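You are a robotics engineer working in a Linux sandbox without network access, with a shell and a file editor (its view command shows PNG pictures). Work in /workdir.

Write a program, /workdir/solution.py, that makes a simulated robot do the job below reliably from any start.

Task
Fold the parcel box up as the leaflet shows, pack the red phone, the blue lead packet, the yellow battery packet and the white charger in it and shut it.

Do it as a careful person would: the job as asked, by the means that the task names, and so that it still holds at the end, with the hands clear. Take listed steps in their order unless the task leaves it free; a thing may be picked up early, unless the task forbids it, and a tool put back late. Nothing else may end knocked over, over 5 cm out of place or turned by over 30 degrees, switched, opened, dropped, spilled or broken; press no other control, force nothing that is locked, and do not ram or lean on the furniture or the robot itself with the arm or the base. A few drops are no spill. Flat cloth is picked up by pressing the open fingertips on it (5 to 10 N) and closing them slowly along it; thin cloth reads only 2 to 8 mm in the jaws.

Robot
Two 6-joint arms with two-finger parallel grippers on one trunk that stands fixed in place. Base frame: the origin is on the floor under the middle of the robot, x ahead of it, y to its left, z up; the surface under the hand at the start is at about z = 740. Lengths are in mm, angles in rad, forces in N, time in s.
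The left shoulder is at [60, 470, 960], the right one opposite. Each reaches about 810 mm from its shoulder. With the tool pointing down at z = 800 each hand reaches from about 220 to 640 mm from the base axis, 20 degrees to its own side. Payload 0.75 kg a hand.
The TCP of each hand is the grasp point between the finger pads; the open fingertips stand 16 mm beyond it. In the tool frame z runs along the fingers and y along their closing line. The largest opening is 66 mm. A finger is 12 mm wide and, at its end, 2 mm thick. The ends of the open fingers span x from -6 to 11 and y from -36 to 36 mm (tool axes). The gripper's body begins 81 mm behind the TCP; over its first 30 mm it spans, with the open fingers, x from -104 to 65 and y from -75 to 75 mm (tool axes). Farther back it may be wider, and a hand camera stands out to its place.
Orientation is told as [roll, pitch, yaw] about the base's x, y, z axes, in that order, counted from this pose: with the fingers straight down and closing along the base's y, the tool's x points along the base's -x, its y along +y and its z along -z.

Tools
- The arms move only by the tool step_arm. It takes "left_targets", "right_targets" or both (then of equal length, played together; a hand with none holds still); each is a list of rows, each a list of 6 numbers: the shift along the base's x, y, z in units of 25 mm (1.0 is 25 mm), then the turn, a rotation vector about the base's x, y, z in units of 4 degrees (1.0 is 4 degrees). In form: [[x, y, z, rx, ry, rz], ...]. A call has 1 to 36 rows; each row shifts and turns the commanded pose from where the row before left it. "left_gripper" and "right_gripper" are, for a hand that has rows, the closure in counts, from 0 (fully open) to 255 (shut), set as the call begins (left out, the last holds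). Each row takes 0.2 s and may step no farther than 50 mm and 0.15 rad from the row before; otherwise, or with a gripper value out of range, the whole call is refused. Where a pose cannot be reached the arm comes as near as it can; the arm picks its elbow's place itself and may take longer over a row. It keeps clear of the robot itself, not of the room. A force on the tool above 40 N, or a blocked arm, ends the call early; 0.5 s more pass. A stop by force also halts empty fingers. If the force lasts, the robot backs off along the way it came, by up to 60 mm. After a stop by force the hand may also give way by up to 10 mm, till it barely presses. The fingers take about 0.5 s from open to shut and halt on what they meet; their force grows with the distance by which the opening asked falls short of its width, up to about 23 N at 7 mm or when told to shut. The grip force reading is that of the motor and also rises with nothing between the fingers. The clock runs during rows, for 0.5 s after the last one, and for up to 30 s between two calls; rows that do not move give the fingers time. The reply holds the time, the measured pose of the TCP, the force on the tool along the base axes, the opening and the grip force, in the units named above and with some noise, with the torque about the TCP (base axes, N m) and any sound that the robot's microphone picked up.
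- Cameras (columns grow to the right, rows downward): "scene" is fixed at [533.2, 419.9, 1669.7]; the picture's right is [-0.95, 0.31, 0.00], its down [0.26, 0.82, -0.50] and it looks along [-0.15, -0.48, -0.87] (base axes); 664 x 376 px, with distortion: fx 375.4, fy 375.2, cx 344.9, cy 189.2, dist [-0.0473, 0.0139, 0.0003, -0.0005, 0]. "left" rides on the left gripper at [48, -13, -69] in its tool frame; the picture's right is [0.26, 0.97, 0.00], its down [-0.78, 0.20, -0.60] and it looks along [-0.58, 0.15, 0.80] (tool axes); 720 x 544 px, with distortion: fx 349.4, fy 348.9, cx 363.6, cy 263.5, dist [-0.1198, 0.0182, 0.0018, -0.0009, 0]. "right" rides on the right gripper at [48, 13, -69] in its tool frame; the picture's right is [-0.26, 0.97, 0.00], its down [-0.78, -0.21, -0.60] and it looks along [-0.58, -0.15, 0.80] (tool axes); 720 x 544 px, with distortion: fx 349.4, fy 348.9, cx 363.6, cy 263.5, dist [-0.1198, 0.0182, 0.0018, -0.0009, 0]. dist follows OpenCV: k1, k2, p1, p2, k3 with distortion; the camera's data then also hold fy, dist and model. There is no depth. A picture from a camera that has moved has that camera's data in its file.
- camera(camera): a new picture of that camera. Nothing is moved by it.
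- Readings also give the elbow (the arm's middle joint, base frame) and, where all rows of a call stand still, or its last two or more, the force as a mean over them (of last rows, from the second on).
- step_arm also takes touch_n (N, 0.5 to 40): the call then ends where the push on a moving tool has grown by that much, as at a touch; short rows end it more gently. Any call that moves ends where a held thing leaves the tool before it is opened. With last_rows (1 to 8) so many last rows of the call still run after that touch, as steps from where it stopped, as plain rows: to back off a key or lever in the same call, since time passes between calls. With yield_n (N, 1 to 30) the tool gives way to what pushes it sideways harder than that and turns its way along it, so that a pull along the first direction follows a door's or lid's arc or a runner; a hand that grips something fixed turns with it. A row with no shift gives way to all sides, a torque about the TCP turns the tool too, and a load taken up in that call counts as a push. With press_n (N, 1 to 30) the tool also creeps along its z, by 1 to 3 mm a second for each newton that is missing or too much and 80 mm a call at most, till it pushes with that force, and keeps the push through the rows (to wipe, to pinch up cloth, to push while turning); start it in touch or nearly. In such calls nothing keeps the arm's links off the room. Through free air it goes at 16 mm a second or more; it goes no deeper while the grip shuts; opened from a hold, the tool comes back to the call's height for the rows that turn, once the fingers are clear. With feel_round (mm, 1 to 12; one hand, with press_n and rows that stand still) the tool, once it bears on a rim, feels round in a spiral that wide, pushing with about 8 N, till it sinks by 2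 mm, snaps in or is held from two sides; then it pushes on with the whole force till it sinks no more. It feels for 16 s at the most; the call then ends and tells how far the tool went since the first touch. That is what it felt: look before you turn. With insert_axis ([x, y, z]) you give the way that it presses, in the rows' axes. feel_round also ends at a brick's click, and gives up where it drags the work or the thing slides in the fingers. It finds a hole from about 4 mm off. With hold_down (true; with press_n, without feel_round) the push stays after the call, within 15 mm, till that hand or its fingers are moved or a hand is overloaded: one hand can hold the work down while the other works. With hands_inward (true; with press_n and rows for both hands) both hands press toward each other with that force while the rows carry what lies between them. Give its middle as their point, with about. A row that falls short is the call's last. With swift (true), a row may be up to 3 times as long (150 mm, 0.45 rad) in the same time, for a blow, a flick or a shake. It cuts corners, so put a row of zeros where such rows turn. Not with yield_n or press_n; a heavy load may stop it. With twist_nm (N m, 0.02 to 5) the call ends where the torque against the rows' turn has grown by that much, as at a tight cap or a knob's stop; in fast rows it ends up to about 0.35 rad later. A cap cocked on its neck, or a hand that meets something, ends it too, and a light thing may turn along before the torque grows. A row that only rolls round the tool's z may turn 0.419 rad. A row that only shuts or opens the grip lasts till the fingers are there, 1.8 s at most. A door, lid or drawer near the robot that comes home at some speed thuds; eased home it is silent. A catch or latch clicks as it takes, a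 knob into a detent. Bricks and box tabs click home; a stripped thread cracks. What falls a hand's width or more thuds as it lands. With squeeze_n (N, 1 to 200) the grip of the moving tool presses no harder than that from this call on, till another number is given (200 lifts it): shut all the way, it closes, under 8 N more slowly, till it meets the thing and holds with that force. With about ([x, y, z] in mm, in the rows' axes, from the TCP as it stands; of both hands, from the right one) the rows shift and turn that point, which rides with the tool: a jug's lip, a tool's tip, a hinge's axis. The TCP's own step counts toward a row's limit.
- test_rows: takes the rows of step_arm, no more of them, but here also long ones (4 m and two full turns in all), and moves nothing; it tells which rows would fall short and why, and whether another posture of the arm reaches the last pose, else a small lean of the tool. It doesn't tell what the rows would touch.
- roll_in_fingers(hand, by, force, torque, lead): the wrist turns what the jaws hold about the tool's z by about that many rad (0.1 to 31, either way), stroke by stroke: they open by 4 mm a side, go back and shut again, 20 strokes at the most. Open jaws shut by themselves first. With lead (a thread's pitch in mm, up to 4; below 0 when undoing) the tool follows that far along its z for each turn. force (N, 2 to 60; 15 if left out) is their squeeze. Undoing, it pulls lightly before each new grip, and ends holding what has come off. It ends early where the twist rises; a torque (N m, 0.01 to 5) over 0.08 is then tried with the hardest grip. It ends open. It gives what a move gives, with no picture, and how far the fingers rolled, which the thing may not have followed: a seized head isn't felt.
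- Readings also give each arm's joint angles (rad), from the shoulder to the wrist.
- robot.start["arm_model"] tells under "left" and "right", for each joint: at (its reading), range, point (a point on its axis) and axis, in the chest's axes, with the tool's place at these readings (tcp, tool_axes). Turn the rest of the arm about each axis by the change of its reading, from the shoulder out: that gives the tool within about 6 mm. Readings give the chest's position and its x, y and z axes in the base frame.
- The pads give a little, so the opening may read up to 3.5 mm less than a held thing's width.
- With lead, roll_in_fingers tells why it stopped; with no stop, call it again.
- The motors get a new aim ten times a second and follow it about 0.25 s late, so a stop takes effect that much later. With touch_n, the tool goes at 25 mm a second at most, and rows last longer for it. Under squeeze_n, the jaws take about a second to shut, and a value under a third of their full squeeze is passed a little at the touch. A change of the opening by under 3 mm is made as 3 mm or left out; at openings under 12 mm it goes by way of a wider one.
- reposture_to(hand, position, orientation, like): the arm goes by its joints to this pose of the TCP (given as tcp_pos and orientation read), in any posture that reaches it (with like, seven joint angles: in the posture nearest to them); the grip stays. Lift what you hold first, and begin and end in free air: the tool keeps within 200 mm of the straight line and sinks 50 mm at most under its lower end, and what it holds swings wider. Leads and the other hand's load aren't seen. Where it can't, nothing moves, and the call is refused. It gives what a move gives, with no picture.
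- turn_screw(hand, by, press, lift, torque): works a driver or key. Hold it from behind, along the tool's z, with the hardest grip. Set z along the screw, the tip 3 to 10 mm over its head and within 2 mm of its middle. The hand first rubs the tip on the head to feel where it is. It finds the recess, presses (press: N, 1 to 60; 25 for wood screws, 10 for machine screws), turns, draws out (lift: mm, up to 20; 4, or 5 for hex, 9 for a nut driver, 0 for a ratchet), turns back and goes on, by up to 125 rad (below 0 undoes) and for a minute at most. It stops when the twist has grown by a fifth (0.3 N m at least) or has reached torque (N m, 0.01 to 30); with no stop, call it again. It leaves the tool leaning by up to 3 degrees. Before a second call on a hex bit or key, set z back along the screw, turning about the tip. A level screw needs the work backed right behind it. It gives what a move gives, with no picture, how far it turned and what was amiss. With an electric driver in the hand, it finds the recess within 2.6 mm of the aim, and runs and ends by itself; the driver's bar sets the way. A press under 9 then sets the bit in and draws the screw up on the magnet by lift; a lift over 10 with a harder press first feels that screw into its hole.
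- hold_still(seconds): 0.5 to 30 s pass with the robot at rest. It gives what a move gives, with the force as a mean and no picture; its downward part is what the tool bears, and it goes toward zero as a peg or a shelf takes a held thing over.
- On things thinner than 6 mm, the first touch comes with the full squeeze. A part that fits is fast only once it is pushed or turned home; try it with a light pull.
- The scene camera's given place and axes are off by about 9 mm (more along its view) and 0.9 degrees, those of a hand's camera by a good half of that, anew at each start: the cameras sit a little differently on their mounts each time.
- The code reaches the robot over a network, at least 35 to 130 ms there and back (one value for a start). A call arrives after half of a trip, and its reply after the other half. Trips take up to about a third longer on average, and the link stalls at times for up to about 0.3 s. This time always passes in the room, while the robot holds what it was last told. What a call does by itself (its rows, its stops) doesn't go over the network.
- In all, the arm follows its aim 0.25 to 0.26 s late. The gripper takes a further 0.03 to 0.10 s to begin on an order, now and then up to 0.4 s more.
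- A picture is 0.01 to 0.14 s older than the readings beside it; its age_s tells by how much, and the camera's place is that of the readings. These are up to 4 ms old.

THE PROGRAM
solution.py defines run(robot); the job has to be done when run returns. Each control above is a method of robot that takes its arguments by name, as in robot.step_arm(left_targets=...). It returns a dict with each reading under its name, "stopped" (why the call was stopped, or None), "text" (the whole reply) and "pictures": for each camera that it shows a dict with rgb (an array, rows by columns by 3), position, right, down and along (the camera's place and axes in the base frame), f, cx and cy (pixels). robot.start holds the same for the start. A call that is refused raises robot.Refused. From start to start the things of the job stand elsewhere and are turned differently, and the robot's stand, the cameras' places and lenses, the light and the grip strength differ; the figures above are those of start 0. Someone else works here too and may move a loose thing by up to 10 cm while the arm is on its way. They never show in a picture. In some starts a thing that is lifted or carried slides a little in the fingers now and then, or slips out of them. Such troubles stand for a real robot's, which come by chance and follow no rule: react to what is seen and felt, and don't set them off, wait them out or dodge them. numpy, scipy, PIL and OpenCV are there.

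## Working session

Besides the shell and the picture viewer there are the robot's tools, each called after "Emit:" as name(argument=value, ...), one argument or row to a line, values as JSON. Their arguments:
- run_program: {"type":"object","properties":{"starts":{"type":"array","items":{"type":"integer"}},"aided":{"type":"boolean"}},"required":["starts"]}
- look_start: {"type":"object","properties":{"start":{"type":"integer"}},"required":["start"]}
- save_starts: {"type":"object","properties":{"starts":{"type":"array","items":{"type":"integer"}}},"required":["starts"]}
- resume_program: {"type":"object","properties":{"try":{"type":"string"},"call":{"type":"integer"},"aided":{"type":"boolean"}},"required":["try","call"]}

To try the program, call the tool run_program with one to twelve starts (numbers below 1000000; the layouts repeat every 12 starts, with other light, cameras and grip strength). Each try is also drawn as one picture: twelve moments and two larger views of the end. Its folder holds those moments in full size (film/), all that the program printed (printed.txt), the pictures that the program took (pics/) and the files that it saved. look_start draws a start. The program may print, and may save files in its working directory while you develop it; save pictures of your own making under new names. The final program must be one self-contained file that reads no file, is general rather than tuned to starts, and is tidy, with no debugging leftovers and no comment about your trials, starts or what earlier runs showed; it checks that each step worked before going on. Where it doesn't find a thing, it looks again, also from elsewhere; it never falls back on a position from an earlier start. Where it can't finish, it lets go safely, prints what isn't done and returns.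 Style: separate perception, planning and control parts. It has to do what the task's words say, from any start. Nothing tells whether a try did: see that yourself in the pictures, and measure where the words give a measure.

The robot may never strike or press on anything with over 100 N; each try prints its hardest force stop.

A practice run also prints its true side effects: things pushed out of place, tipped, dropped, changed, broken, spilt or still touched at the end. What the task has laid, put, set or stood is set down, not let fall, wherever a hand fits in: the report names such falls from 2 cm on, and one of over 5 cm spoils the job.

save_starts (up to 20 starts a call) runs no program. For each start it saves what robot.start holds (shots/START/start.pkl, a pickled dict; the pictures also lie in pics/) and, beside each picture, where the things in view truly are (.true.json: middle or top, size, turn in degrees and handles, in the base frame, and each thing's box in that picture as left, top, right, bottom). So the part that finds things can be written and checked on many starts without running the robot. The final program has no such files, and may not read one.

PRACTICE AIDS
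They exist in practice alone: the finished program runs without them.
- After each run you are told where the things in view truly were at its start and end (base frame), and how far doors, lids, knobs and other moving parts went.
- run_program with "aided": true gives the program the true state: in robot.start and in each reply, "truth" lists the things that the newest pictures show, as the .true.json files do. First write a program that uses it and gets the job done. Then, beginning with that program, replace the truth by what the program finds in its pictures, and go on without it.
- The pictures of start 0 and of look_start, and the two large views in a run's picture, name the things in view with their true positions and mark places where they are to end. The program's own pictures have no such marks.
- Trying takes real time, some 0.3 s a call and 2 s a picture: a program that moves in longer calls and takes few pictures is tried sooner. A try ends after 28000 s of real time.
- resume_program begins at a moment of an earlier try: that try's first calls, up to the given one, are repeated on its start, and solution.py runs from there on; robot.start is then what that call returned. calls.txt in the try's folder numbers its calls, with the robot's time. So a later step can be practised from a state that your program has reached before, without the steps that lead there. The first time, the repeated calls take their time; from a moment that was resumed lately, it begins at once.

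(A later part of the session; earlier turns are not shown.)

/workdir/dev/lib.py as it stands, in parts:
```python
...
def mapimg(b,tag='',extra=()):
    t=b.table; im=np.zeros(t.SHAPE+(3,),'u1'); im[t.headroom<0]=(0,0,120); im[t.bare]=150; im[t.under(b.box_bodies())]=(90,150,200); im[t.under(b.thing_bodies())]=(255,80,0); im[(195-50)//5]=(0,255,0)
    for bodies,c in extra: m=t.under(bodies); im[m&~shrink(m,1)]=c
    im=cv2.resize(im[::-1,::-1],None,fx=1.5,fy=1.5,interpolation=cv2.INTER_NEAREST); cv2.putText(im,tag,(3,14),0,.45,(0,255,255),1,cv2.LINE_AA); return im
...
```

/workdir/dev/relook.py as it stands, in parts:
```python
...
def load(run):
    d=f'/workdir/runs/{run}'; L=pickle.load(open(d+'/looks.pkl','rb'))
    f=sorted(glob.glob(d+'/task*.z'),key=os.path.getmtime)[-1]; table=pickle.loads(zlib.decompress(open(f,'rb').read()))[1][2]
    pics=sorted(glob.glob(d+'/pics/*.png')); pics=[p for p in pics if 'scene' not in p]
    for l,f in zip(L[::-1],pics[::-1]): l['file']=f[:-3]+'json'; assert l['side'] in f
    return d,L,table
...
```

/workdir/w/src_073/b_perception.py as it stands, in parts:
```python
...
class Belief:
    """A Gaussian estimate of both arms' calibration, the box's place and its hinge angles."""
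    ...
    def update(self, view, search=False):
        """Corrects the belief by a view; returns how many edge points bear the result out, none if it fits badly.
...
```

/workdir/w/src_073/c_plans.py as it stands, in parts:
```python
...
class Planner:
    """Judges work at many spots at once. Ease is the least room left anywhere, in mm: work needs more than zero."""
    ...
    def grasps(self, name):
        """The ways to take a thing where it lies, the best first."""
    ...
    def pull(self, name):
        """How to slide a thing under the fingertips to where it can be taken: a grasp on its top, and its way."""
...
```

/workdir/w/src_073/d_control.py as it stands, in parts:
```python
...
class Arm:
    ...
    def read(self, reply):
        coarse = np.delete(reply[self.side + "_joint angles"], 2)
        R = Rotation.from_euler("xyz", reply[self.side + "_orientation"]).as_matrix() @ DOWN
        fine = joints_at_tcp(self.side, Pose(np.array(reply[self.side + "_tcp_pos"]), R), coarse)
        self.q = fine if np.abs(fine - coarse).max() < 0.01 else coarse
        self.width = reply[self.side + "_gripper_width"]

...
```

View /workdir/w/a.png

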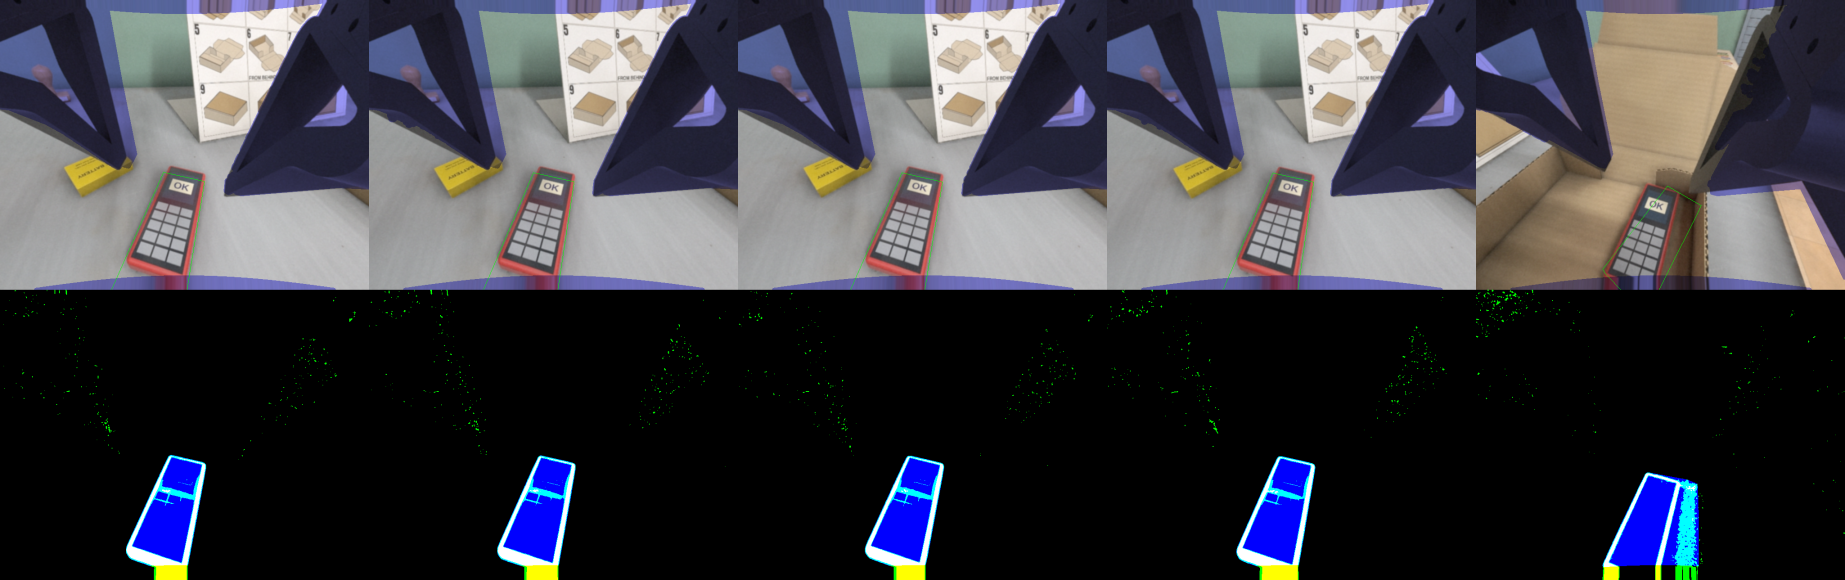

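```bash
cd /workdir; cat runs/074_start24/log.txt | head -30 | cut -c1-200; grep -n "^#1[5-9]\|^#2[0-4]" runs/074_start24/texts.txt | cut -c1-420; echo; sed -n 1,22p runs/072_start12/log.txt | cut -c1-160; cat > dev/state.py <<'EOF'
import zlib,io
class U(pickle.Unpickler):
    def find_class(s,m,n): return globals()[n] if m=='prog' else super().find_class(m,n)
def load_state(run,task):
    n,state=U(io.BytesIO(zlib.decompress(open(f'/workdir/runs/{run}/task{task}.z','rb').read()))).load()
    b=Belief(); vars(b).update(state[1]); vars(b.table).update(state[2]); return b,Planner(b)
EOF
cat > w/t79.py <<'EOF'
exec(open('/workdir/dev/lib.py').read()); exec(open('/workdir/dev/state.py').read())
for t in (1,2):
    b,p=load_state('074_start24',t); print(b.things); print(p.grasps('red phone')); r=p.pull('red phone'); print(r and (r[0],r[1][0],r[1][-1]))
cv2.imwrite('w/a.png',cv2.resize(mapimg(b),None,fx=2,fy=2))
EOF
python w/t79.py
```

```text
== 0 find the box and the things #0 t0
#14 find_on_table ('red phone', True, array([635., 120., 116.]), None, ([639.0, 120.0, 748.0], 115.0, 0))
#14 find_on_table ('blue lead packet', True, array([554., 200.,  30.]), None, ([553.0, 205.0, 750.0], 30.0, 0))
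#14 find_on_table ('yellow battery packet', True, array([ 608., -124.,  152.]), None, ([612.0, -126.0, 748.0], -28.0, 0))
#14 find_on_table ('white charger', True, array([527.,  48.,  28.]), None, ([531.0, 45.0, 752.0], -153.0, 0))
== 1 fold up the right side #14 t47
#16 find_on_table ('red phone', True, array([620., 114., 114.]), None, ([639.0, 120.0, 748.0], 115.0, 0))
#17   l [ 101. -404.   31.] e[ 1.  1. -0.] F[11.  6.  3.] ff[0. 0. 0.] w22 g0
#18   l [ 101. -407.   23.] e[-0. -1.  1.] F[-4. -2. 14.] ff[  0.   0. -10.] w22 g0
#21   l [ 132. -367.   96.] e[-1. -0.  1.] F[-9. -5. -3.] ff[0. 0. 0.] w22 g0
#21 TROUBLE no hand can take the red phone
#22 look l BAD d[-2.  2. -0.] 
#24 look l ok d[-2.  3. -0.] 
#25 look l ok d[-2.  4. -0.] 
#27 look l ok d[-2.  3. -0.] rs=0(3)
#27 TROUBLE no hand can take the red phone
#28 look l ok d[-2.  3. -0.] rs=0(3)
#28 TROUBLE no hand can take the red phone
#29 look l ok d[-1.  3. -0.] rs=0
#29 TROUBLE no hand can take the red phone
#30 look l ok d[-2.  3. -0.] rs=0(3)
#30 TROUBLE no hand can take the red phone
#31 look l ok d[-1.  3. -0.] rs=0
FAILED Traceback (most recent call last):
  File "prog", line 2785, in dev_run
    f()
    ~^^
  File "prog", line 2691, in <lambda>
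    yield step.name, lambda k=k: self.fold(FOLDING[k:])
                                 ~~~~~~~~~^^^^^^^^^^^^^
15:#15 step_arm {'left_targets': ([161.0, -27.0, -229.0, 28.0, -32.0, -85.0], 18), 'left_gripper': 0, 'squeeze_n': 200} | time: 58.4 | left_tcp_pos: [583.5, 125.0, 843.3] | left_orientation: [-0.075, -0.579, 0.021] | left_ft_force: [0.9, -1.6, 2.4] | left_wrist_torque: [0.08, 0.2, 0.13] | left_gripper_width: 66.0 | left_grasp_force: 0.0 | left_joint angles: [0.675, 0.792, 0.0, 1.185, -0.464, 0.71, 0.958] | left_elbow
16:#16 camera {'camera': 'left'} | taken
17:#17 step_arm {'left_targets': ([37.0, -13.0, -54.0, -1.0, -1.0, -1.0], 6), 'left_gripper': 170, 'squeeze_n': 200} | time: 60.4 | left_tcp_pos: [616.6, 114.8, 783.4] | left_orientation: [-0.072, -0.581, -0.014] | left_ft_force: [-10.1, 6.9, 3.4] | left_wrist_torque: [0.22, 0.1, 0.1] | left_gripper_width: 22.2 | left_grasp_force: 0.0 | left_joint angles: [0.649, 1.012, 0.0, 0.965, -0.435, 0.686, 0.885] | left_elbow:
18:#18 step_arm {'left_targets': ([-11.0, 9.0, -38.0, 2.0, 3.0, 1.0], 5)} | time: 62.0 | left_tcp_pos: [618.8, 115.0, 774.5] | left_orientation: [-0.079, -0.585, -0.005] | left_ft_force: [3.2, -3.3, 13.6] | left_wrist_torque: [-0.28, -0.25, -0.13] | left_gripper_width: 22.3 | left_grasp_force: 0.0 | left_joint angles: [0.646, 1.033, 0.0, 0.955, -0.442, 0.67, 0.897] | left_elbow: [290.0, 296.0, 1062.1] | right_tcp_pos
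19:#19 step_arm {'left_targets': ([-7.0, -33.0, 31.0, -2.0, -4.0, -30.0], 12)} | time: 65.0 | left_tcp_pos: [606.7, 92.3, 778.3] | left_orientation: [-0.085, -0.607, -0.506] | left_ft_force: [8.2, -3.6, 4.8] | left_mean force: [7.47, -3.63, 4.37] | left_wrist_torque: [0.21, 0.15, -0.03] | left_gripper_width: 22.1 | left_grasp_force: 0.1 | left_joint angles: [0.595, 0.979, 0.0, 1.061, 0.073, 0.49, 0.007] | left_elbow:
20:#20 step_arm {'left_targets': ([20.0, 29.0, -7.0, 1.0, -0.0, 2.0], 3)} | time: 66.1 | left_tcp_pos: [622.3, 116.0, 778.0] | left_orientation: [-0.075, -0.606, -0.487] | left_ft_force: [-9.7, 4.2, 6.2] | left_mean force: [-9.9, 4.52, 5.75] | left_wrist_torque: [-0.1, -0.15, 0.0] | left_gripper_width: 22.3 | left_grasp_force: 0.7 | left_joint angles: [0.55, 0.981, 0.0, 1.058, 0.08, 0.496, -0.021] | left_elbow: [301.
21:#21 step_arm {'left_targets': ([-49.0, 12.0, 101.0, -2.0, -2.0, -1.0], 12)} | time: 69.1 | left_tcp_pos: [574.0, 131.6, 851.0] | left_orientation: [-0.077, -0.614, -0.501] | left_ft_force: [8.4, -5.7, -2.9] | left_wrist_torque: [-0.07, -0.23, 0.01] | left_gripper_width: 22.2 | left_grasp_force: 0.1 | left_joint angles: [0.569, 0.682, 0.0, 1.379, 0.086, 0.466, -0.021] | left_elbow: [258.1, 343.1, 1154.9] | right_tc
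22:#22 camera {'camera': 'left'} | taken
23:#23 step_arm {'left_targets': ([-274.0, -160.0, 49.0, 13.0, 6.0, -56.0], 13)} | time: 72.9 | left_tcp_pos: [304.2, -26.6, 902.2] | left_orientation: [-0.052, -0.382, -1.489] | left_ft_force: [0.5, -0.6, -4.4] | left_wrist_torque: [-0.14, -0.18, 0.06] | left_gripper_width: 22.2 | left_grasp_force: 0.1 | left_joint angles: [1.038, 0.543, 0.0, 1.363, 0.265, 0.929, -0.59] | left_elbow: [164.9, 292.0, 1185.9] | right_t
24:#24 camera {'camera': 'left'} | taken

== 0 find the box and the things #0 t0
#14 find_on_table ('red phone', True, array([637., 122., 116.]), None, ([639.0, 120.0, 748.0], 115.0, 0))
#14 find_on_table ('blue lead packet', True, array([549., 208.,  30.]), None, ([553.0, 205.0, 750.0], 30.0, 0))
#14 find_on_table ('yellow battery packet', True, array([ 606., -125.,  152.]), None, ([612.0, -126.0, 748.0], -28.0, 0))
#14 find_on_table ('white charger', True, array([527.,  49.,  28.]), None, ([531.0, 45.0, 752.0], -153.0, 0))
== 1 fold up the right side #14 t82
#16 find_on_table ('red phone', True, array([634., 123., 116.]), None, ([639.0, 120.0, 748.0], 115.0, 0))
#17   l [ 100. -419.   33.] e[ 2. -0.  1.] F[10.  8.  3.] ff[0. 0. 0.] w22 g0
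#18   l [ 103. -413.    4.] e[  4.   5. -17.] F[-5. -5.  8.] ff[  0.   0. -10.] w22 g0
#21   l [ 148. -402.   95.] e[-2.  0. -1.] F[-9. -9. -2.] ff[0. 0. 0.] w22 g0
#23 find_on_table ('red phone', True, array([634.,  64., 114.]), None, ([636.0, 63.0, 748.0], 113.0, 0))
#23 TROUBLE the red phone has been moved
#24 look l ok d[-2.  4. -1.] 
#25 look l ok d[-3.  5. -2.] 
#27 look l ok d[-0.  2. -0.] 
#30 find_on_table ('red phone', True, array([632.,  65., 114.]), None, ([636.0, 63.0, 748.0], 113.0, 0))
#31   l [  54. -390.   28.] e[ 1. -0.  0.] F[13.  8.  3.] ff[0. 0. 0.] w22 g0
#32   l [  53. -388.   18.] e[-1.  1. -0.] F[-14.  -9.  13.] ff[  0.   0. -10.] w22 g0
#35   l [ 159. -406.   90.] e[-1.  1. -2.] F[-9. -9. -4.] ff[0. 0. 0.] w22 g0
#38 find_on_table ('red phone', True, array([611., 111.,  82.]), None, ([613.0, 111.0, 748.0], 83.0, 0))
#39   l [ 117. -372.   33.] e[ 1.  1. -1.] F[8. 5. 2.] ff[0. 0. 0.] w66 g0
#40   l [ 106. -386.    6.] e[-1.  0.  1.] F[11.  6.  2.] ff[0. 0. 0.] w66 g0
{'red phone': array([635.3, 119.8, 115.5]), 'blue lead packet': array([553.9, 200.2,  30. ]), 'yellow battery packet': array([ 607.6, -123.7,  152. ]), 'white charger': array([527.3,  48.4,  28.5])}
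[]
(Grasp(side='left', azimuth=240, lean=35, spin=0), array([635.3, 119.8, 115.5]), array([610.5,  95.1,  85.5]))
{'red phone': array([619.1, 112. , 111.2]), 'blue lead packet': array([553.9, 200.2,  30. ]), 'yellow battery packet': array([ 607.6, -123.7,  152. ]), 'white charger': array([527.3,  48.4,  28.5])}
[]
()
```

```bash
cd /workdir && wc -l src/*.py && cat src/e_job.py
```

```text
   315 src/a_model.py
   702 src/b_perception.py
   611 src/c_moves.py
   437 src/c_plans.py
   463 src/d_control.py
   184 src/e_job.py
  2712 total


# ======================================================================================
# The job
# ======================================================================================

# Postures from which the hand cameras see the whole table: hand, place of the tip, azimuth and lean.
SURVEY = (("right", (450, -100, 1000), 180, 0), ("right", (420, -400, 1050), 90, 0), ("right", (380, -260, 1050), -90, 0),
          ("left", (420, 60, 1000), -90, 5), ("left", (380, 330, 1040), -90, 0), ("left", (480, 200, 1040), 0, 0),
          ("left", (430, 150, 1040), 90, 0))


class Job:
    """Goes through the steps, checks each, and does again what hasn't worked."""

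    def __init__(self, robot):
        self.rig, self.belief = Rig(robot), Belief()
        self.planner = Planner(self.belief)
        self.hands = Hands(self.rig, self.belief, self.planner)

    def overviews(self, stops, lower=0):
        for side, tip, azimuth, lean in stops:
            self.hands.travel(side, joints_for(side, Pose(tip - lower * UP, tool(azimuth, lean))), OPEN)
            yield self.rig.view(side)

    def survey(self):
        """Calibrates the cameras and finds the blank, the table and the things."""
        views = [self.rig.view(side, self.rig.robot.start) for side in SIDES]
        for view in views:
            self.belief.fit_fingers(view)
        prior = self.belief.x.copy(), self.belief.P.copy()
        for lower in (0, 40):
            self.belief.x, self.belief.P = prior[0].copy(), prior[1].copy()
            views = views[-2:] + list(self.overviews(SURVEY, lower))
            if self.belief.find_blank(views) > 100:
                break
        else:
            raise Trouble("the flat box is nowhere to be seen")
        self.belief.map_table(views)
        for name in THINGS:
            self.belief.find_on_table(name, views)
        self.belief.map_table(views)

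    def locate(self, name, side="left", near=None):
        """Looks for a thing that isn't known to be on the table or in the box: first near a place, then everywhere."""
        def close_views():
            for _ in self.hands.tour(side, np.r_[near[:2], self.belief.x[HEIGHT]], 3):
                yield self.hands.observe(side)[0]

        if name in self.belief.things or name in self.belief.packed:
            return
        for view in itertools.chain(close_views() if near is not None else [], self.overviews(SURVEY[::-1], 30)):
            if self.belief.find_in_box(name, [view]) or self.belief.find_on_table(name, [view]):
                return
        raise Trouble(f"the {name} is nowhere to be seen")

    def bring_near(self, name):
        """Pulls a thing to where a hand can take it, if need be; returns whether one can now."""
        if not self.planner.grasps(name):
            plan = self.planner.pull(name)
            if plan:
                self.hands.pull(name, *plan)
        return bool(self.planner.grasps(name))

    def move_aside(self, name, spots, handiness=4):
        """Takes a thing to a place that is clear of the box at all these spots."""
        if not self.bring_near(name):
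            raise Trouble(f"no hand can take the {name}")
        grasp, spot = self.planner.free_spot(name, spots, handiness)
        self.hands.take(name, grasp)
        self.hands.lay(name, grasp, spot)

    def arrange(self, steps):
        """Brings the box to where the first step, and as many after it as can be, is within reach; returns its script."""
        drags = 0
        for _ in range(12):
            goal, script, blocked = self.planner.work_spot(steps, drags)
            if script and not blocked:
                return script
            spots = [self.belief.spot]
            if goal is not None:
                holds, way, crossed = self.planner.drag(goal)
                blocked, spots = blocked | crossed, [*way, goal]
            for side in SIDES:
                self.hands.withdraw(side)
            if blocked:
                self.move_aside(next(name for k, name in enumerate(THINGS) if blocked >> k & 1), spots)
            else:
                self.hands.drag(holds, way)
                drags += 1
        raise Trouble("the box can't be brought within reach")

    def recover(self, trouble, hinges=()):
        """Lets go after a mishap and finds out how things stand; returns whether these hinges could be made out."""
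        print(f"Trying again: {trouble}.")
        last = {side: self.hands.tip(side).p for side in SIDES if self.hands.loads[side]}
        self.let_go()
        self.belief.loosen(SPOT, (6, 6, 3))
        self.belief.suppose({name: (-10, self.belief.angle(name), 124) for name in hinges})
        for side, names in [("left", ())] + [(side, hinges) for side in SIDES if hinges]:
            with contextlib.suppress(Trouble):
                self.hands.look(side, names)
        for name in THINGS:
            self.locate(name, *next(iter(last.items()), ()))
        guesses = {name: self.belief.unsure.pop(name).angle for name in hinges if name in self.belief.unsure}
        for name, angle in guesses.items():
            self.belief.expect(name, angle, 8)
        self.hands.angles.update(guesses)
        return not guesses

    def fold(self, steps):
        """Does the first of these steps."""
        step, self.rig.effort = steps[0], 1.0
        for attempt in range(5):
            try:
                self.hands.perform(self.arrange(steps)(self.hands.angles))
            except Trouble as trouble:
                if not (self.recover(trouble, list(step.least)) and step.angles_tell):
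                    continue
            if all(self.belief.angle(name) >= least - min(3 * attempt, 6) for name, least in step.least.items()):
                return
        raise Trouble(f"could not {step.name}")

    def pack_next(self):
        """Packs the first thing that can be taken; one that only a slanting hand reaches is first laid nearer."""
        waiting = [name for name in THINGS if name not in self.belief.packed]
        name = next((name for name in waiting if self.bring_near(name)), waiting[0])
        if all(grasp.lean > 15 for grasp in self.planner.grasps(name)):
            self.move_aside(name, [self.belief.spot], 30)
        steps = [self.planner.stow_step(other) for other in sorted(waiting, key=name.__ne__)]
        if not steps[0].options:
            raise Trouble(f"no hand can take the {name}")
        self.hands.perform(self.arrange([step for step in steps if step.options])(self.hands.angles))
        side = min(SIDES, key=lambda side: np.linalg.norm(self.hands.tip(side).p - self.belief.frame.p))
        self.belief.packed[name] = np.r_[THINGS[name].berth, 0]
        if not self.belief.find_in_box(name, [self.hands.observe(side)[0]]):
            del self.belief.packed[name]
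            self.locate(name, side, self.belief.frame.p)

    def pack(self):
        self.let_go()
        for _ in range(14):
            for name in THINGS:
                self.locate(name)
            if len(self.belief.packed) == len(THINGS):
                return
            try:
                self.pack_next()
            except Trouble as trouble:
                self.recover(trouble)
        raise Trouble("could not pack the " + " and the ".join(name for name in THINGS if name not in self.belief.packed))

    def let_go(self):
        """Empties the hands and backs them away; one that is in the other's way gets a second turn."""
        for side in SIDES * 2:
            with contextlib.suppress(Stopped):
                self.hands.release(side)

    def tasks(self):
        """All that has to be done, in order, as (name, function)."""
        yield "find the box and the things", self.survey
        for k, step in enumerate(FOLDING):
            yield step.name, lambda k=k: self.fold(FOLDING[k:])
        yield "pack the things", self.pack
        for k, step in enumerate(CLOSING):
            yield step.name, lambda k=k: self.fold(CLOSING[k:])


def run(robot):
    job = Job(robot)
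    tasks = list(job.tasks())
    try:
        while tasks:
            tasks[0][1]()
            del tasks[0]
        print("The box is packed and shut.")
    except (Trouble, robot.Refused) as trouble:
        print(f"Giving up: {trouble}. Not done: {'; '.join(name for name, _ in tasks)}.")
    try:
        job.let_go()
        for side in SIDES:
            job.hands.park(side)
    except (Trouble, robot.Refused) as trouble:
        print(f"The hands stay where they are: {trouble}.")
```

```bash
cd /workdir && cat src/d_control.py
```

```text
# ======================================================================================
# Control
# ======================================================================================

class Stopped(Trouble):
    """The robot ended a move early."""


def weight_torques(side, q):
    """What the arm's own weight asks of each joint, in N m."""
    tip, places, axes = arm_chain(side, q)
    centres = [*(places[1:5] + places[2:6]) / 2, tip.p + tip.R @ [-10, 0, -121]]
    torques = np.zeros(6)
    for last, (centre, mass) in enumerate(zip(centres, (0.8, 0.35, 0.4, 0.15, 0.65)), 2):
        torques[:last] += (axes * np.cross(centre - places, -9.81e-3 * mass * UP)).sum(1)[:last]
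    return torques


def tcp_pose(side, q):
    tip = tip_pose(side, q)
    return Pose(tip.p - TIP_AHEAD * tip.R[:, 2], tip.R)


def joints_at_tcp(side, tcp, near):
    """The joint angles at a pose of the TCP; those given as near where the pose doesn't settle them."""
    q = joints_for(side, Pose(tcp.p + TIP_AHEAD * tcp.R[:, 2], tcp.R))
    return q if np.abs(q - near).max() < 0.3 else near


def wrench_of(aim):
    return np.r_[aim.force, np.cross(aim.R @ aim.point, aim.force)]


class Arm:
    """Turns wanted joint angles and tool forces into rows, making up for sag, friction and the joints' give.

    A Kalman filter learns how far the robot's commanded pose is from the one kept here (shift and turn), each
    joint's friction, and a small shift that holds only near the present posture."""

    SAG = np.array([0, 3.3, 1.45, 12, 13, 0]) * 1e-3
    GIVE = 1 / np.array([130, 250, 400, 80, 80, 10.0])
    FRICTION = np.array([2.7, 18, 6.5, 2.3, 3.5, 3.4]) * 1e-3
    SCATTER = np.array([1, 2, 2, 1.5, 2, 2]) * 1e-3
    SHIFT, TURN, RUB, LOCAL = slice(0, 3), slice(3, 6), slice(6, 12), slice(12, 15)

    def __init__(self, side, reply):
        self.side = side
        self.read(reply)
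        self.slip, self.learnt_at = np.zeros(6), self.q
        self.x = np.r_[np.zeros(6), self.FRICTION, np.zeros(3)]
        self.P = np.diag(np.r_[np.zeros(6), 0.25 * self.FRICTION, np.ones(3)] ** 2)
        self.restart()

    def read(self, reply):
        coarse = np.delete(reply[self.side + "_joint angles"], 2)
        R = Rotation.from_euler("xyz", reply[self.side + "_orientation"]).as_matrix() @ DOWN
        fine = joints_at_tcp(self.side, Pose(np.array(reply[self.side + "_tcp_pos"]), R), coarse)
        self.q = fine if np.abs(fine - coarse).max() < 0.01 else coarse
        self.width = reply[self.side + "_gripper_width"]

    def restart(self):
        """Takes the robot's command to lie where the arm stands."""
        self.command = tcp_pose(self.side, self.q - self.SAG * weight_torques(self.side, self.q))
        self.goal, self.loaded, self.wrench = self.q.copy(), self.q.copy(), np.zeros(6)
        self.x[:6], self.P[:6], self.P[:, :6] = 0, 0, 0
        self.P[:6, :6] = np.diag([5.0] * 3 + [0.015] * 3) ** 2

    def fall_short(self, before, wanted, lack):
        """Takes note of a row that the robot ended that far before the wanted pose, and the call with it."""
        share = 1 - min(lack / max(np.linalg.norm(wanted.p - before.p), 1), 1)
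        self.command = Pose(before.p + share * (wanted.p - before.p), turn(share * turn_vector(wanted.R @ before.R.T)) @ before.R)
        self.P[:6, :6] += np.diag([3.0] * 3 + [0.01] * 3) ** 2

    def lag(self):
        return np.linalg.norm(tip_pose(self.side, self.q).p - tip_pose(self.side, self.goal).p)

    def fade(self, q):
        return np.exp(-2 * np.linalg.norm((q - self.learnt_at)[:3]))

    def rubbing(self, weights):
        """The share of each joint's friction that is at work; the shoulder's grows with its load."""
        return self.slip * [1, 0.45 + abs(weights[1]) / 11.8, 1, 1, 1, 1]

    def row(self, goal, wrench, effort):
        q = goal + self.GIVE * (jacobian(self.side, goal).T @ wrench) * effort * 1e-3
        self.slip = np.clip(self.slip + (q - self.loaded) / 0.003, -1, 1)
        self.goal, self.loaded, self.wrench = goal, q, wrench
        weights = weight_torques(self.side, q)
        wanted = tcp_pose(self.side, q - self.SAG * weights + self.x[self.RUB] * self.rubbing(weights))
        shift = wanted.p - self.x[self.SHIFT] - self.fade(q) * self.x[self.LOCAL] - self.command.p
        spin = turn_vector(wanted.R @ turn(-self.x[self.TURN]) @ self.command.R.T)
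        share = 1 / max(np.linalg.norm(shift) / 49, np.linalg.norm(spin) / 0.147, 1)
        self.command = Pose(self.command.p + share * shift, turn(share * spin) @ self.command.R)
        return (share * np.r_[shift / 25, np.degrees(spin) / 4]).tolist()

    def learn(self):
        """Learns from where the arm came to rest in free air."""
        fade, self.learnt_at = self.fade(self.q), self.q
        keep = np.r_[np.ones(12), [fade] * 3]
        self.x, self.P = keep * self.x, np.outer(keep, keep) * self.P + np.diag(1 - keep ** 2)
        command = Pose(self.command.p + self.x[self.SHIFT] + self.x[self.LOCAL], self.command.R @ turn(self.x[self.TURN]))
        told, weights = joints_at_tcp(self.side, command, self.q), weight_torques(self.side, self.q)
        miss = self.q - (told + self.SAG * weights - self.x[self.RUB] * self.rubbing(weights))
        if told is self.q or np.abs(miss).max() > 0.06:
            return
        inverse = np.linalg.pinv(jacobian(self.side, told))
        H = np.c_[inverse[:, :3], inverse[:, 3:] @ command.R, -np.diag(self.rubbing(weights)), inverse[:, :3]]
        noise = np.diag(self.SCATTER ** 2 + (self.x[self.RUB] * (1 - np.abs(self.slip))) ** 2)
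        noise += inverse @ np.diag([0.3] * 3 + [0.005] * 3) ** 2 @ inverse.T
        gain = self.P @ H.T @ np.linalg.inv(H @ self.P @ H.T + noise)
        self.x = self.x + gain @ miss
        self.P = self.P - gain @ H @ self.P


class Rig:
    """Plays paths on the robot's arms and takes its pictures."""

    def __init__(self, robot):
        self.robot, self.gains, self.clicks, self.effort = robot, {}, 0, 1.0
        self.arms = {side: Arm(side, robot.start) for side in SIDES}

    def view(self, side, reply=None):
        picture = (reply or self.robot.camera(camera=side))["pictures"][side]
        self.gains[side] = grey_balance(picture["rgb"], self.gains.get(side))
        return View(side, picture, {side: arm.q for side, arm in self.arms.items()},
                    {side: arm.width for side, arm in self.arms.items()}, self.gains[side])

    def play(self, paths, grip=None, squeeze=None, free=False, carrying=False):
        """Follows lists of (joint angles, wrench), one for each arm that moves; the rest is told of the first.

        Neither card that slides out of the fingers nor a row that falls short ends it at once. A stop by force
        lessens the effort, the share of each wrench that is really asked for."""
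        (side, path), *_ = paths.items()
        orders = {} if grip is None else {side + "_gripper": int(np.clip(255 * (1 - grip / OPEN), 0, 255))}
        if orders or squeeze:
            orders["squeeze_n"] = squeeze or 200
        arm, other = self.arms[side], self.arms[OTHER[side]]
        kept, done, breaks = [(other.goal, other.wrench)] * len(path), 0, 0
        while done < len(path) and breaks < 8:
            stopped = self.step({name: points[done:done + 36] for name, points in paths.items()}, orders)
            row = re.search(r"row (\d+)", stopped or "")
            if not stopped:
                done += 36
            elif row and "out of reach" in stopped:
                done, breaks = done + int(row.group(1)), breaks + 1
            elif row and "left the tool" in stopped and not carrying:
                done, breaks, paths = done + int(row.group(1)) - 1, breaks + 2, {**paths, other.side: kept}
            else:
                self.effort = max(self.effort - 0.1 * ("passed its limit" in stopped), 0.75)
                raise Stopped(re.split(r";| \(the", stopped)[0])
        if done < len(path) or arm.lag() > 30:
            self.step({side: [(arm.q, np.zeros(6))] * 12}, {})
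            if arm.lag() > 15:
                arm.restart()
            raise Stopped(f"the {side} arm is held up")
        if free and not breaks:
            arm.learn()

    def step(self, paths, orders):
        """Makes one call; returns why it ended early, if it did."""
        rows, commands = {side: [] for side in paths}, {side: [self.arms[side].command] for side in paths}
        for side, path in paths.items():
            for goal, wrench in path:
                rows[side].append(self.arms[side].row(goal, wrench, self.effort))
                commands[side].append(self.arms[side].command)
        reply = self.robot.step_arm(**{side + "_targets": rows[side] for side in rows}, **orders)
        self.clicks += reply["text"].count(CLICK)
        short = re.search(r"(\w+) hand out of reach.*?row (\d+).*?short by ([\d.]+) mm", reply["text"])
        for side, arm in self.arms.items():
            arm.read(reply)
            if "measured one" in (reply["stopped"] or ""):
                arm.restart()
            elif short and side in paths:
                arm.fall_short(*commands[side][int(short[2]) - 1:][:2], float(short[3]) * (side == short[1]))
        return reply["stopped"] or (short and short[0])


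class Hands:
    """Carries out the actions of scripts, and keeps the belief up to date by looking."""

    def __init__(self, rig, belief, planner):
        self.rig, self.belief, self.planner = rig, belief, planner
        self.angles = belief.angles()
        self.touching = dict.fromkeys(SIDES, False)
        self.holds = dict.fromkeys(SIDES)
        self.clasping = dict.fromkeys(SIDES, False)
        self.loads = dict.fromkeys(SIDES)
        self.taken = dict.fromkeys(SIDES)
        self.pressed_down = {side: {} for side in SIDES}

    def tip(self, side):
        return tip_pose(side, self.rig.arms[side].q, self.belief.calibration(side))

    def aimed(self, side):
        return tip_pose(side, self.rig.arms[side].goal, self.belief.calibration(side))

    def joints(self, side, pose):
        q = joints_for(side, pose, self.belief.calibration(side))
        if joint_ease(q) < -6.5:
            raise Trouble(f"the {side} hand can't reach the work")
        return q

    def bodies(self, side):
        arm = self.rig.arms[side]
        return self.planner.arm_bodies(side, arm.q, arm.width)

    def follow(self, side, aims, grip=None, squeeze=None, pace=8, wait=0, free=False):
        """Moves on straight lines through aims that are told in the base frame."""
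        arm, path = self.rig.arms[side], []
        start, wrench = self.aimed(side), arm.wrench
        for aim in aims:
            shift, spin = aim.p - start.p, turn_vector(aim.R @ start.R.T)
            more = wrench_of(aim) - wrench
            count = int(max(np.linalg.norm(shift) / pace, np.linalg.norm(spin) / 0.075, np.linalg.norm(more[:3]) / 5.01)) + 1
            for share in np.arange(1, count + 1) / count:
                q = self.joints(side, Pose(start.p + share * shift, turn(share * spin) @ start.R))
                if np.abs(q - (path[-1][0] if path else arm.goal)).max() > 1:
                    raise Trouble(f"the {side} wrist can't follow the work")
                path.append((q, wrench + share * more))
            start, wrench = aim, wrench + more
        if not free and not self.touching[side]:
            self.belief.jostle()
        if grip:
            self.loads[side] = None
        self.clasping[side] |= grip is not None and not free
        self.touching[side], self.holds[side] = True, None
        self.rig.play({side: path + path[-1:] * round(wait / 0.2)}, grip, squeeze, free, bool(self.loads[side]))
        self.touching[side] = not free
        self.clasping[side] &= not free

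    def push(self, side, aim, wait):
        force, held = aim.force, 0.0
        for _ in range(14):
            lag = place(aim, [aim.point])[0] - place(self.tip(side), [aim.point])[0]
            if abs(lag @ aim.force) > 1.5:
                force = force + 0.6 * lag
                force *= min(1, 22 / np.linalg.norm(force))
            else:
                held += 1.5
            if held >= wait:
                break
            self.follow(side, [aim._replace(force=force)], wait=0.8)
        self.follow(side, [raised(aim, 0)])

    def withdraw(self, side, grip=None):
        """Backs a hand out of touch along its fingers, or upward where the arm can't do that."""
        if not self.touching[side]:
            return
        self.belief.suppose({name: (-1, angle * (0.1 if name == "back wall" else 0.6), angle + 6)
                             for name, angle in self.pressed_down[side].items()})
        self.pressed_down[side] = {}
        tip = self.aimed(side)
        here = Aim(*tip, np.zeros(3), np.zeros(3))
        back, home = -tip.R[:, 2], SHOULDER[side] - tip.p
        for way in (90 * back, 50 * back + 50 * UP, 90 * UP + 0.08 * home, 50 * back, 50 * UP + 0.1 * home, 0.15 * home):
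            if joint_ease(joints_for(side, Pose(tip.p + way, tip.R), self.belief.calibration(side))) > -4:
                return self.follow(side, [here, here, here._replace(p=tip.p + way)], grip, pace=12, free=True)
        raise Trouble(f"the {side} hand can't back away")

    def travel(self, side, q, grip=None):
        """Goes to a posture through free air; the other hand makes way unless it is at work."""
        self.withdraw(side)
        arm, other = self.rig.arms[side], OTHER[side]
        width = max(arm.width, grip or 0)
        idle = not self.touching[other] and not self.parked(other) and q is not PARK
        if idle and gap(self.planner.arm_bodies(side, q, width), self.bodies(other)) < 45:
            self.park(other)
        try:
            postures = self.planner.route(side, arm.goal, q, width, self.bodies(other), self.loads[side])
        except Trouble:
            if not idle:
                raise
            self.park(other)
            postures = self.planner.route(side, arm.goal, q, width, self.bodies(other), self.loads[side])
        self.rig.play({side: [(q, np.zeros(6)) for q in postures]}, grip, None, True, bool(self.loads[side]))

    def parked(self, side):
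        return np.abs(self.rig.arms[side].goal - PARK).max() < 0.1

    def park(self, side):
        if not self.parked(side):
            self.travel(side, PARK)

    def observe(self, side, search=False):
        """Takes a picture and corrects the belief by it; returns the view, and whether it showed the box."""
        view = self.rig.view(side)
        self.belief.take_in(view, self.loads[side])
        borne = self.belief.update(view, search and not any(self.touching.values()))
        self.angles.update(self.belief.angles())
        return view, borne > 8

    def tour(self, side, target, count):
        """Takes a hand to one after another of the postures from which it sees the target."""
        arm = self.rig.arms[side]
        obstacle = self.bodies(OTHER[side]) if self.touching[OTHER[side]] else self.planner.arm_bodies(OTHER[side], PARK, OPEN)
        postures = list(self.planner.viewpoints(side, target, arm.width, obstacle))
        for _ in range(count):
            postures = [q for q in postures if np.linalg.norm(q - arm.goal) > 0.7]
            if not postures:
                return
            self.travel(side, min(postures, key=lambda q: np.linalg.norm(q - arm.goal)))
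            yield

    def look(self, side, hinges=()):
        def unknown():
            return [name for name in hinges if name in self.belief.unsure]

        if hinges and not unknown():
            return
        seen = not self.parked(side) and self.observe(side)[1]
        for _ in range(2):
            if seen and not unknown():
                return
            name = (unknown() or ["base"])[0]
            target = place(panel_poses(self.angles, self.belief.frame)[name], PANELS[name].solid.corners).mean(0)
            for _ in self.tour(side, target, 3):
                seen = self.observe(side, not seen)[1] or seen
                if seen and name not in self.belief.unsure:
                    break
        if not seen or unknown():
            raise Trouble(f"the {(unknown() or ['box'])[0]} can't be made out")

    def approach(self, side, aim, grip):
        for _ in range(4):
            goal = carried(self.belief.frame, aim)
            self.travel(side, self.joints(side, goal), grip)
            if self.observe(side)[1]:
                if np.linalg.norm(carried(self.belief.frame, aim).p - goal.p) < 15:
                    return
            else:
                for _ in self.tour(side, self.belief.frame.p, 3):
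                    if self.observe(side, True)[1]:
                        break
                else:
                    raise Trouble("the box can't be made out")
                if np.linalg.norm(carried(self.belief.frame, aim).p - goal.p) < 6:
                    return self.travel(side, self.joints(side, carried(self.belief.frame, aim)))
        raise Trouble("the box doesn't stay in its place")

    def hold(self, *holds):
        if all(self.holds[hold.side] == hold and self.rig.arms[hold.side].wrench.any() for hold in holds):
            return
        for side in SIDES:
            self.withdraw(side)
        for hold in holds:
            if flattened(hold):
                self.look(hold.side, flattened(hold))
            lifted = {name: self.angles[name] for name in ("back wall", "lid") if flattened(hold) and self.angles[name] > 4}
            self.perform(landing(self.angles, hold))
            self.holds[hold.side], self.pressed_down[hold.side] = hold, lifted

    def slide(self, pressing, way):
        """Carries each hand's pressing aim along with the frame of what it presses on, through close-set spots.

        Returns the spot that was reached."""
        def path(side, aims):
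            pulls = [(b.p - a.p) / max(np.linalg.norm(b.p - a.p), 3) * -0.45 * b.force[2] for a, b in itertools.pairwise(aims)]
            points = [(self.joints(side, aim), wrench_of(aim._replace(force=aim.force + pull))) for aim, pull in zip(aims[1:], pulls)]
            return points + points[-1:] * 2

        courses = {side: [carried(on_table(spot, self.belief.x[HEIGHT]), aim) for spot in way] for side, aim in pressing.items()}
        legs = courses
        self.holds.update(dict.fromkeys(pressing))
        with contextlib.suppress(Stopped):
            for _ in range(2):
                self.rig.play({side: path(side, aims) for side, aims in legs.items()})
                lags = {side: (aims[-1].p - self.tip(side).p) * [1, 1, 0] for side, aims in courses.items()}
                if max(map(np.linalg.norm, lags.values())) < 3:
                    break
                legs = {side: [aims[-1], aims[-1]._replace(p=aims[-1].p + lags[side])] for side, aims in courses.items()}
        misses = sum(np.linalg.norm([aim.p - self.tip(side).p for aim in aims], axis=1) for side, aims in courses.items())
        return way[misses.argmin()]

    def drag(self, holds, way):
        """Slides the box along a list of spots, unless it turns out not to lie at the first."""
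        for side in SIDES:
            if side != holds[0].side:
                self.park(side)
        self.hold(*holds)
        offset = self.belief.spot - way[0]
        if np.abs(offset).max() < 15:
            self.belief.loosen(SPOT, (6, 6, 3))
            self.belief.x[SPOT] = self.slide({hold.side: hold_aim(hold, {}, 0, hold.force) for hold in holds},
                                             way + offset * np.linspace(1, 0, len(way))[:, None])
        for hold in holds:
            self.withdraw(hold.side)
        self.look(holds[0].side)

    def hover(self, name, side, aim, grip):
        """Goes to an aim in a thing's frame and takes a close look; returns the frame as it is seen from there."""
        expected = self.belief.things[name]
        self.travel(side, self.joints(side, carried(on_table(expected, self.belief.x[HEIGHT]), aim)), grip)
        view = self.rig.view(side)
        self.belief.take_in(view)
        if not self.belief.find_on_table(name, [view]):
            del self.belief.things[name]
            raise Trouble(f"the {name} is no longer where it was")
        if np.abs(self.belief.things[name] - expected).max() > 18:
            raise Trouble(f"the {name} has been moved")
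        return on_table(self.belief.things[name], self.belief.x[HEIGHT])

    def pull(self, name, grasp, way):
        side = grasp.side
        frame = self.hover(name, side, backed(pull_aim(name, grasp), HOVER), OPEN)
        self.follow(side, [carried(frame, pull_aim(name, grasp, 10))], PULL_OPENING, pace=12, free=True)
        self.follow(side, [carried(frame, pull_aim(name, grasp, 0, force)) for force in (0, 10)], pace=4)
        way = way + (self.belief.things[name] - way[0]) * np.linspace(1, 0, len(way))[:, None]
        self.belief.things[name] = self.slide({side: pull_aim(name, grasp, 0, 10)}, way)
        self.withdraw(side)

    def take(self, name, grasp):
        side, aim = grasp.side, grasp_aim(name, grasp)
        frame = self.hover(name, side, backed(aim, HOVER), OPEN)
        self.follow(side, [carried(frame, backed(aim, 34))], grasp_opening(name), pace=14, free=True)
        self.follow(side, [carried(frame, aim)], pace=6)
        self.follow(side, [carried(frame, aim)], SHUT, wait=0.8)
        if not self.has(side, name):
            raise Trouble(f"the fingers missed the {name}")
        self.loads[side] = THING_SOLIDS[name], Pose(-aim.p @ aim.R, aim.R.T)
        self.taken[side] = name, grasp, self.belief.things.pop(name)
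        self.follow(side, [carried(frame, raised(aim, CARRY))], pace=10, free=True)

    def has(self, side, name):
        return abs(self.rig.arms[side].width + 1.5 - THINGS[name].size[0]) < 5

    def lay(self, name, grasp, spot):
        """Sets the thing that is in the hand down on the table."""
        frame = on_table(spot, self.belief.x[HEIGHT])
        self.travel(grasp.side, self.joints(grasp.side, carried(frame, grasp_aim(name, grasp, CARRY))))
        self.perform(set_down(name, grasp, frame), WORLD)
        self.belief.things[name] = spot

    def release(self, side):
        """Backs a hand away empty: a thing goes back to where it lay, and fingers that were closed on card open first."""
        if self.loads[side] and self.has(side, self.taken[side][0]):
            self.lay(*self.taken[side])
        self.loads[side] = None
        self.withdraw(side, OPEN if self.clasping[side] else None)

    def perform(self, script, frame=None):
        """Runs a script that is told in the box frame, or else in the given frame."""
        clicks = self.rig.clicks
        for action in script:
            here = frame or self.belief.frame
            if isinstance(action, Move):
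                self.follow(action.side, [carried(here, aim) for aim in action.aims], *action[2:])
            elif isinstance(action, Push):
                self.push(action.side, carried(here, action.aim), action.wait)
            elif isinstance(action, Approach):
                self.approach(*action)
            elif isinstance(action, Hold):
                self.hold(action)
            elif isinstance(action, Take):
                self.take(*action)
            elif isinstance(action, Leave):
                self.park(action.side)
            elif isinstance(action, Look):
                self.look(*action)
            elif self.rig.clicks > clicks if action.given == CLICK else not action.given or self.rig.arms[action.given].lag() < 7.5:
                self.belief.suppose(action.ranges)
                self.angles.update(self.belief.angles())
```

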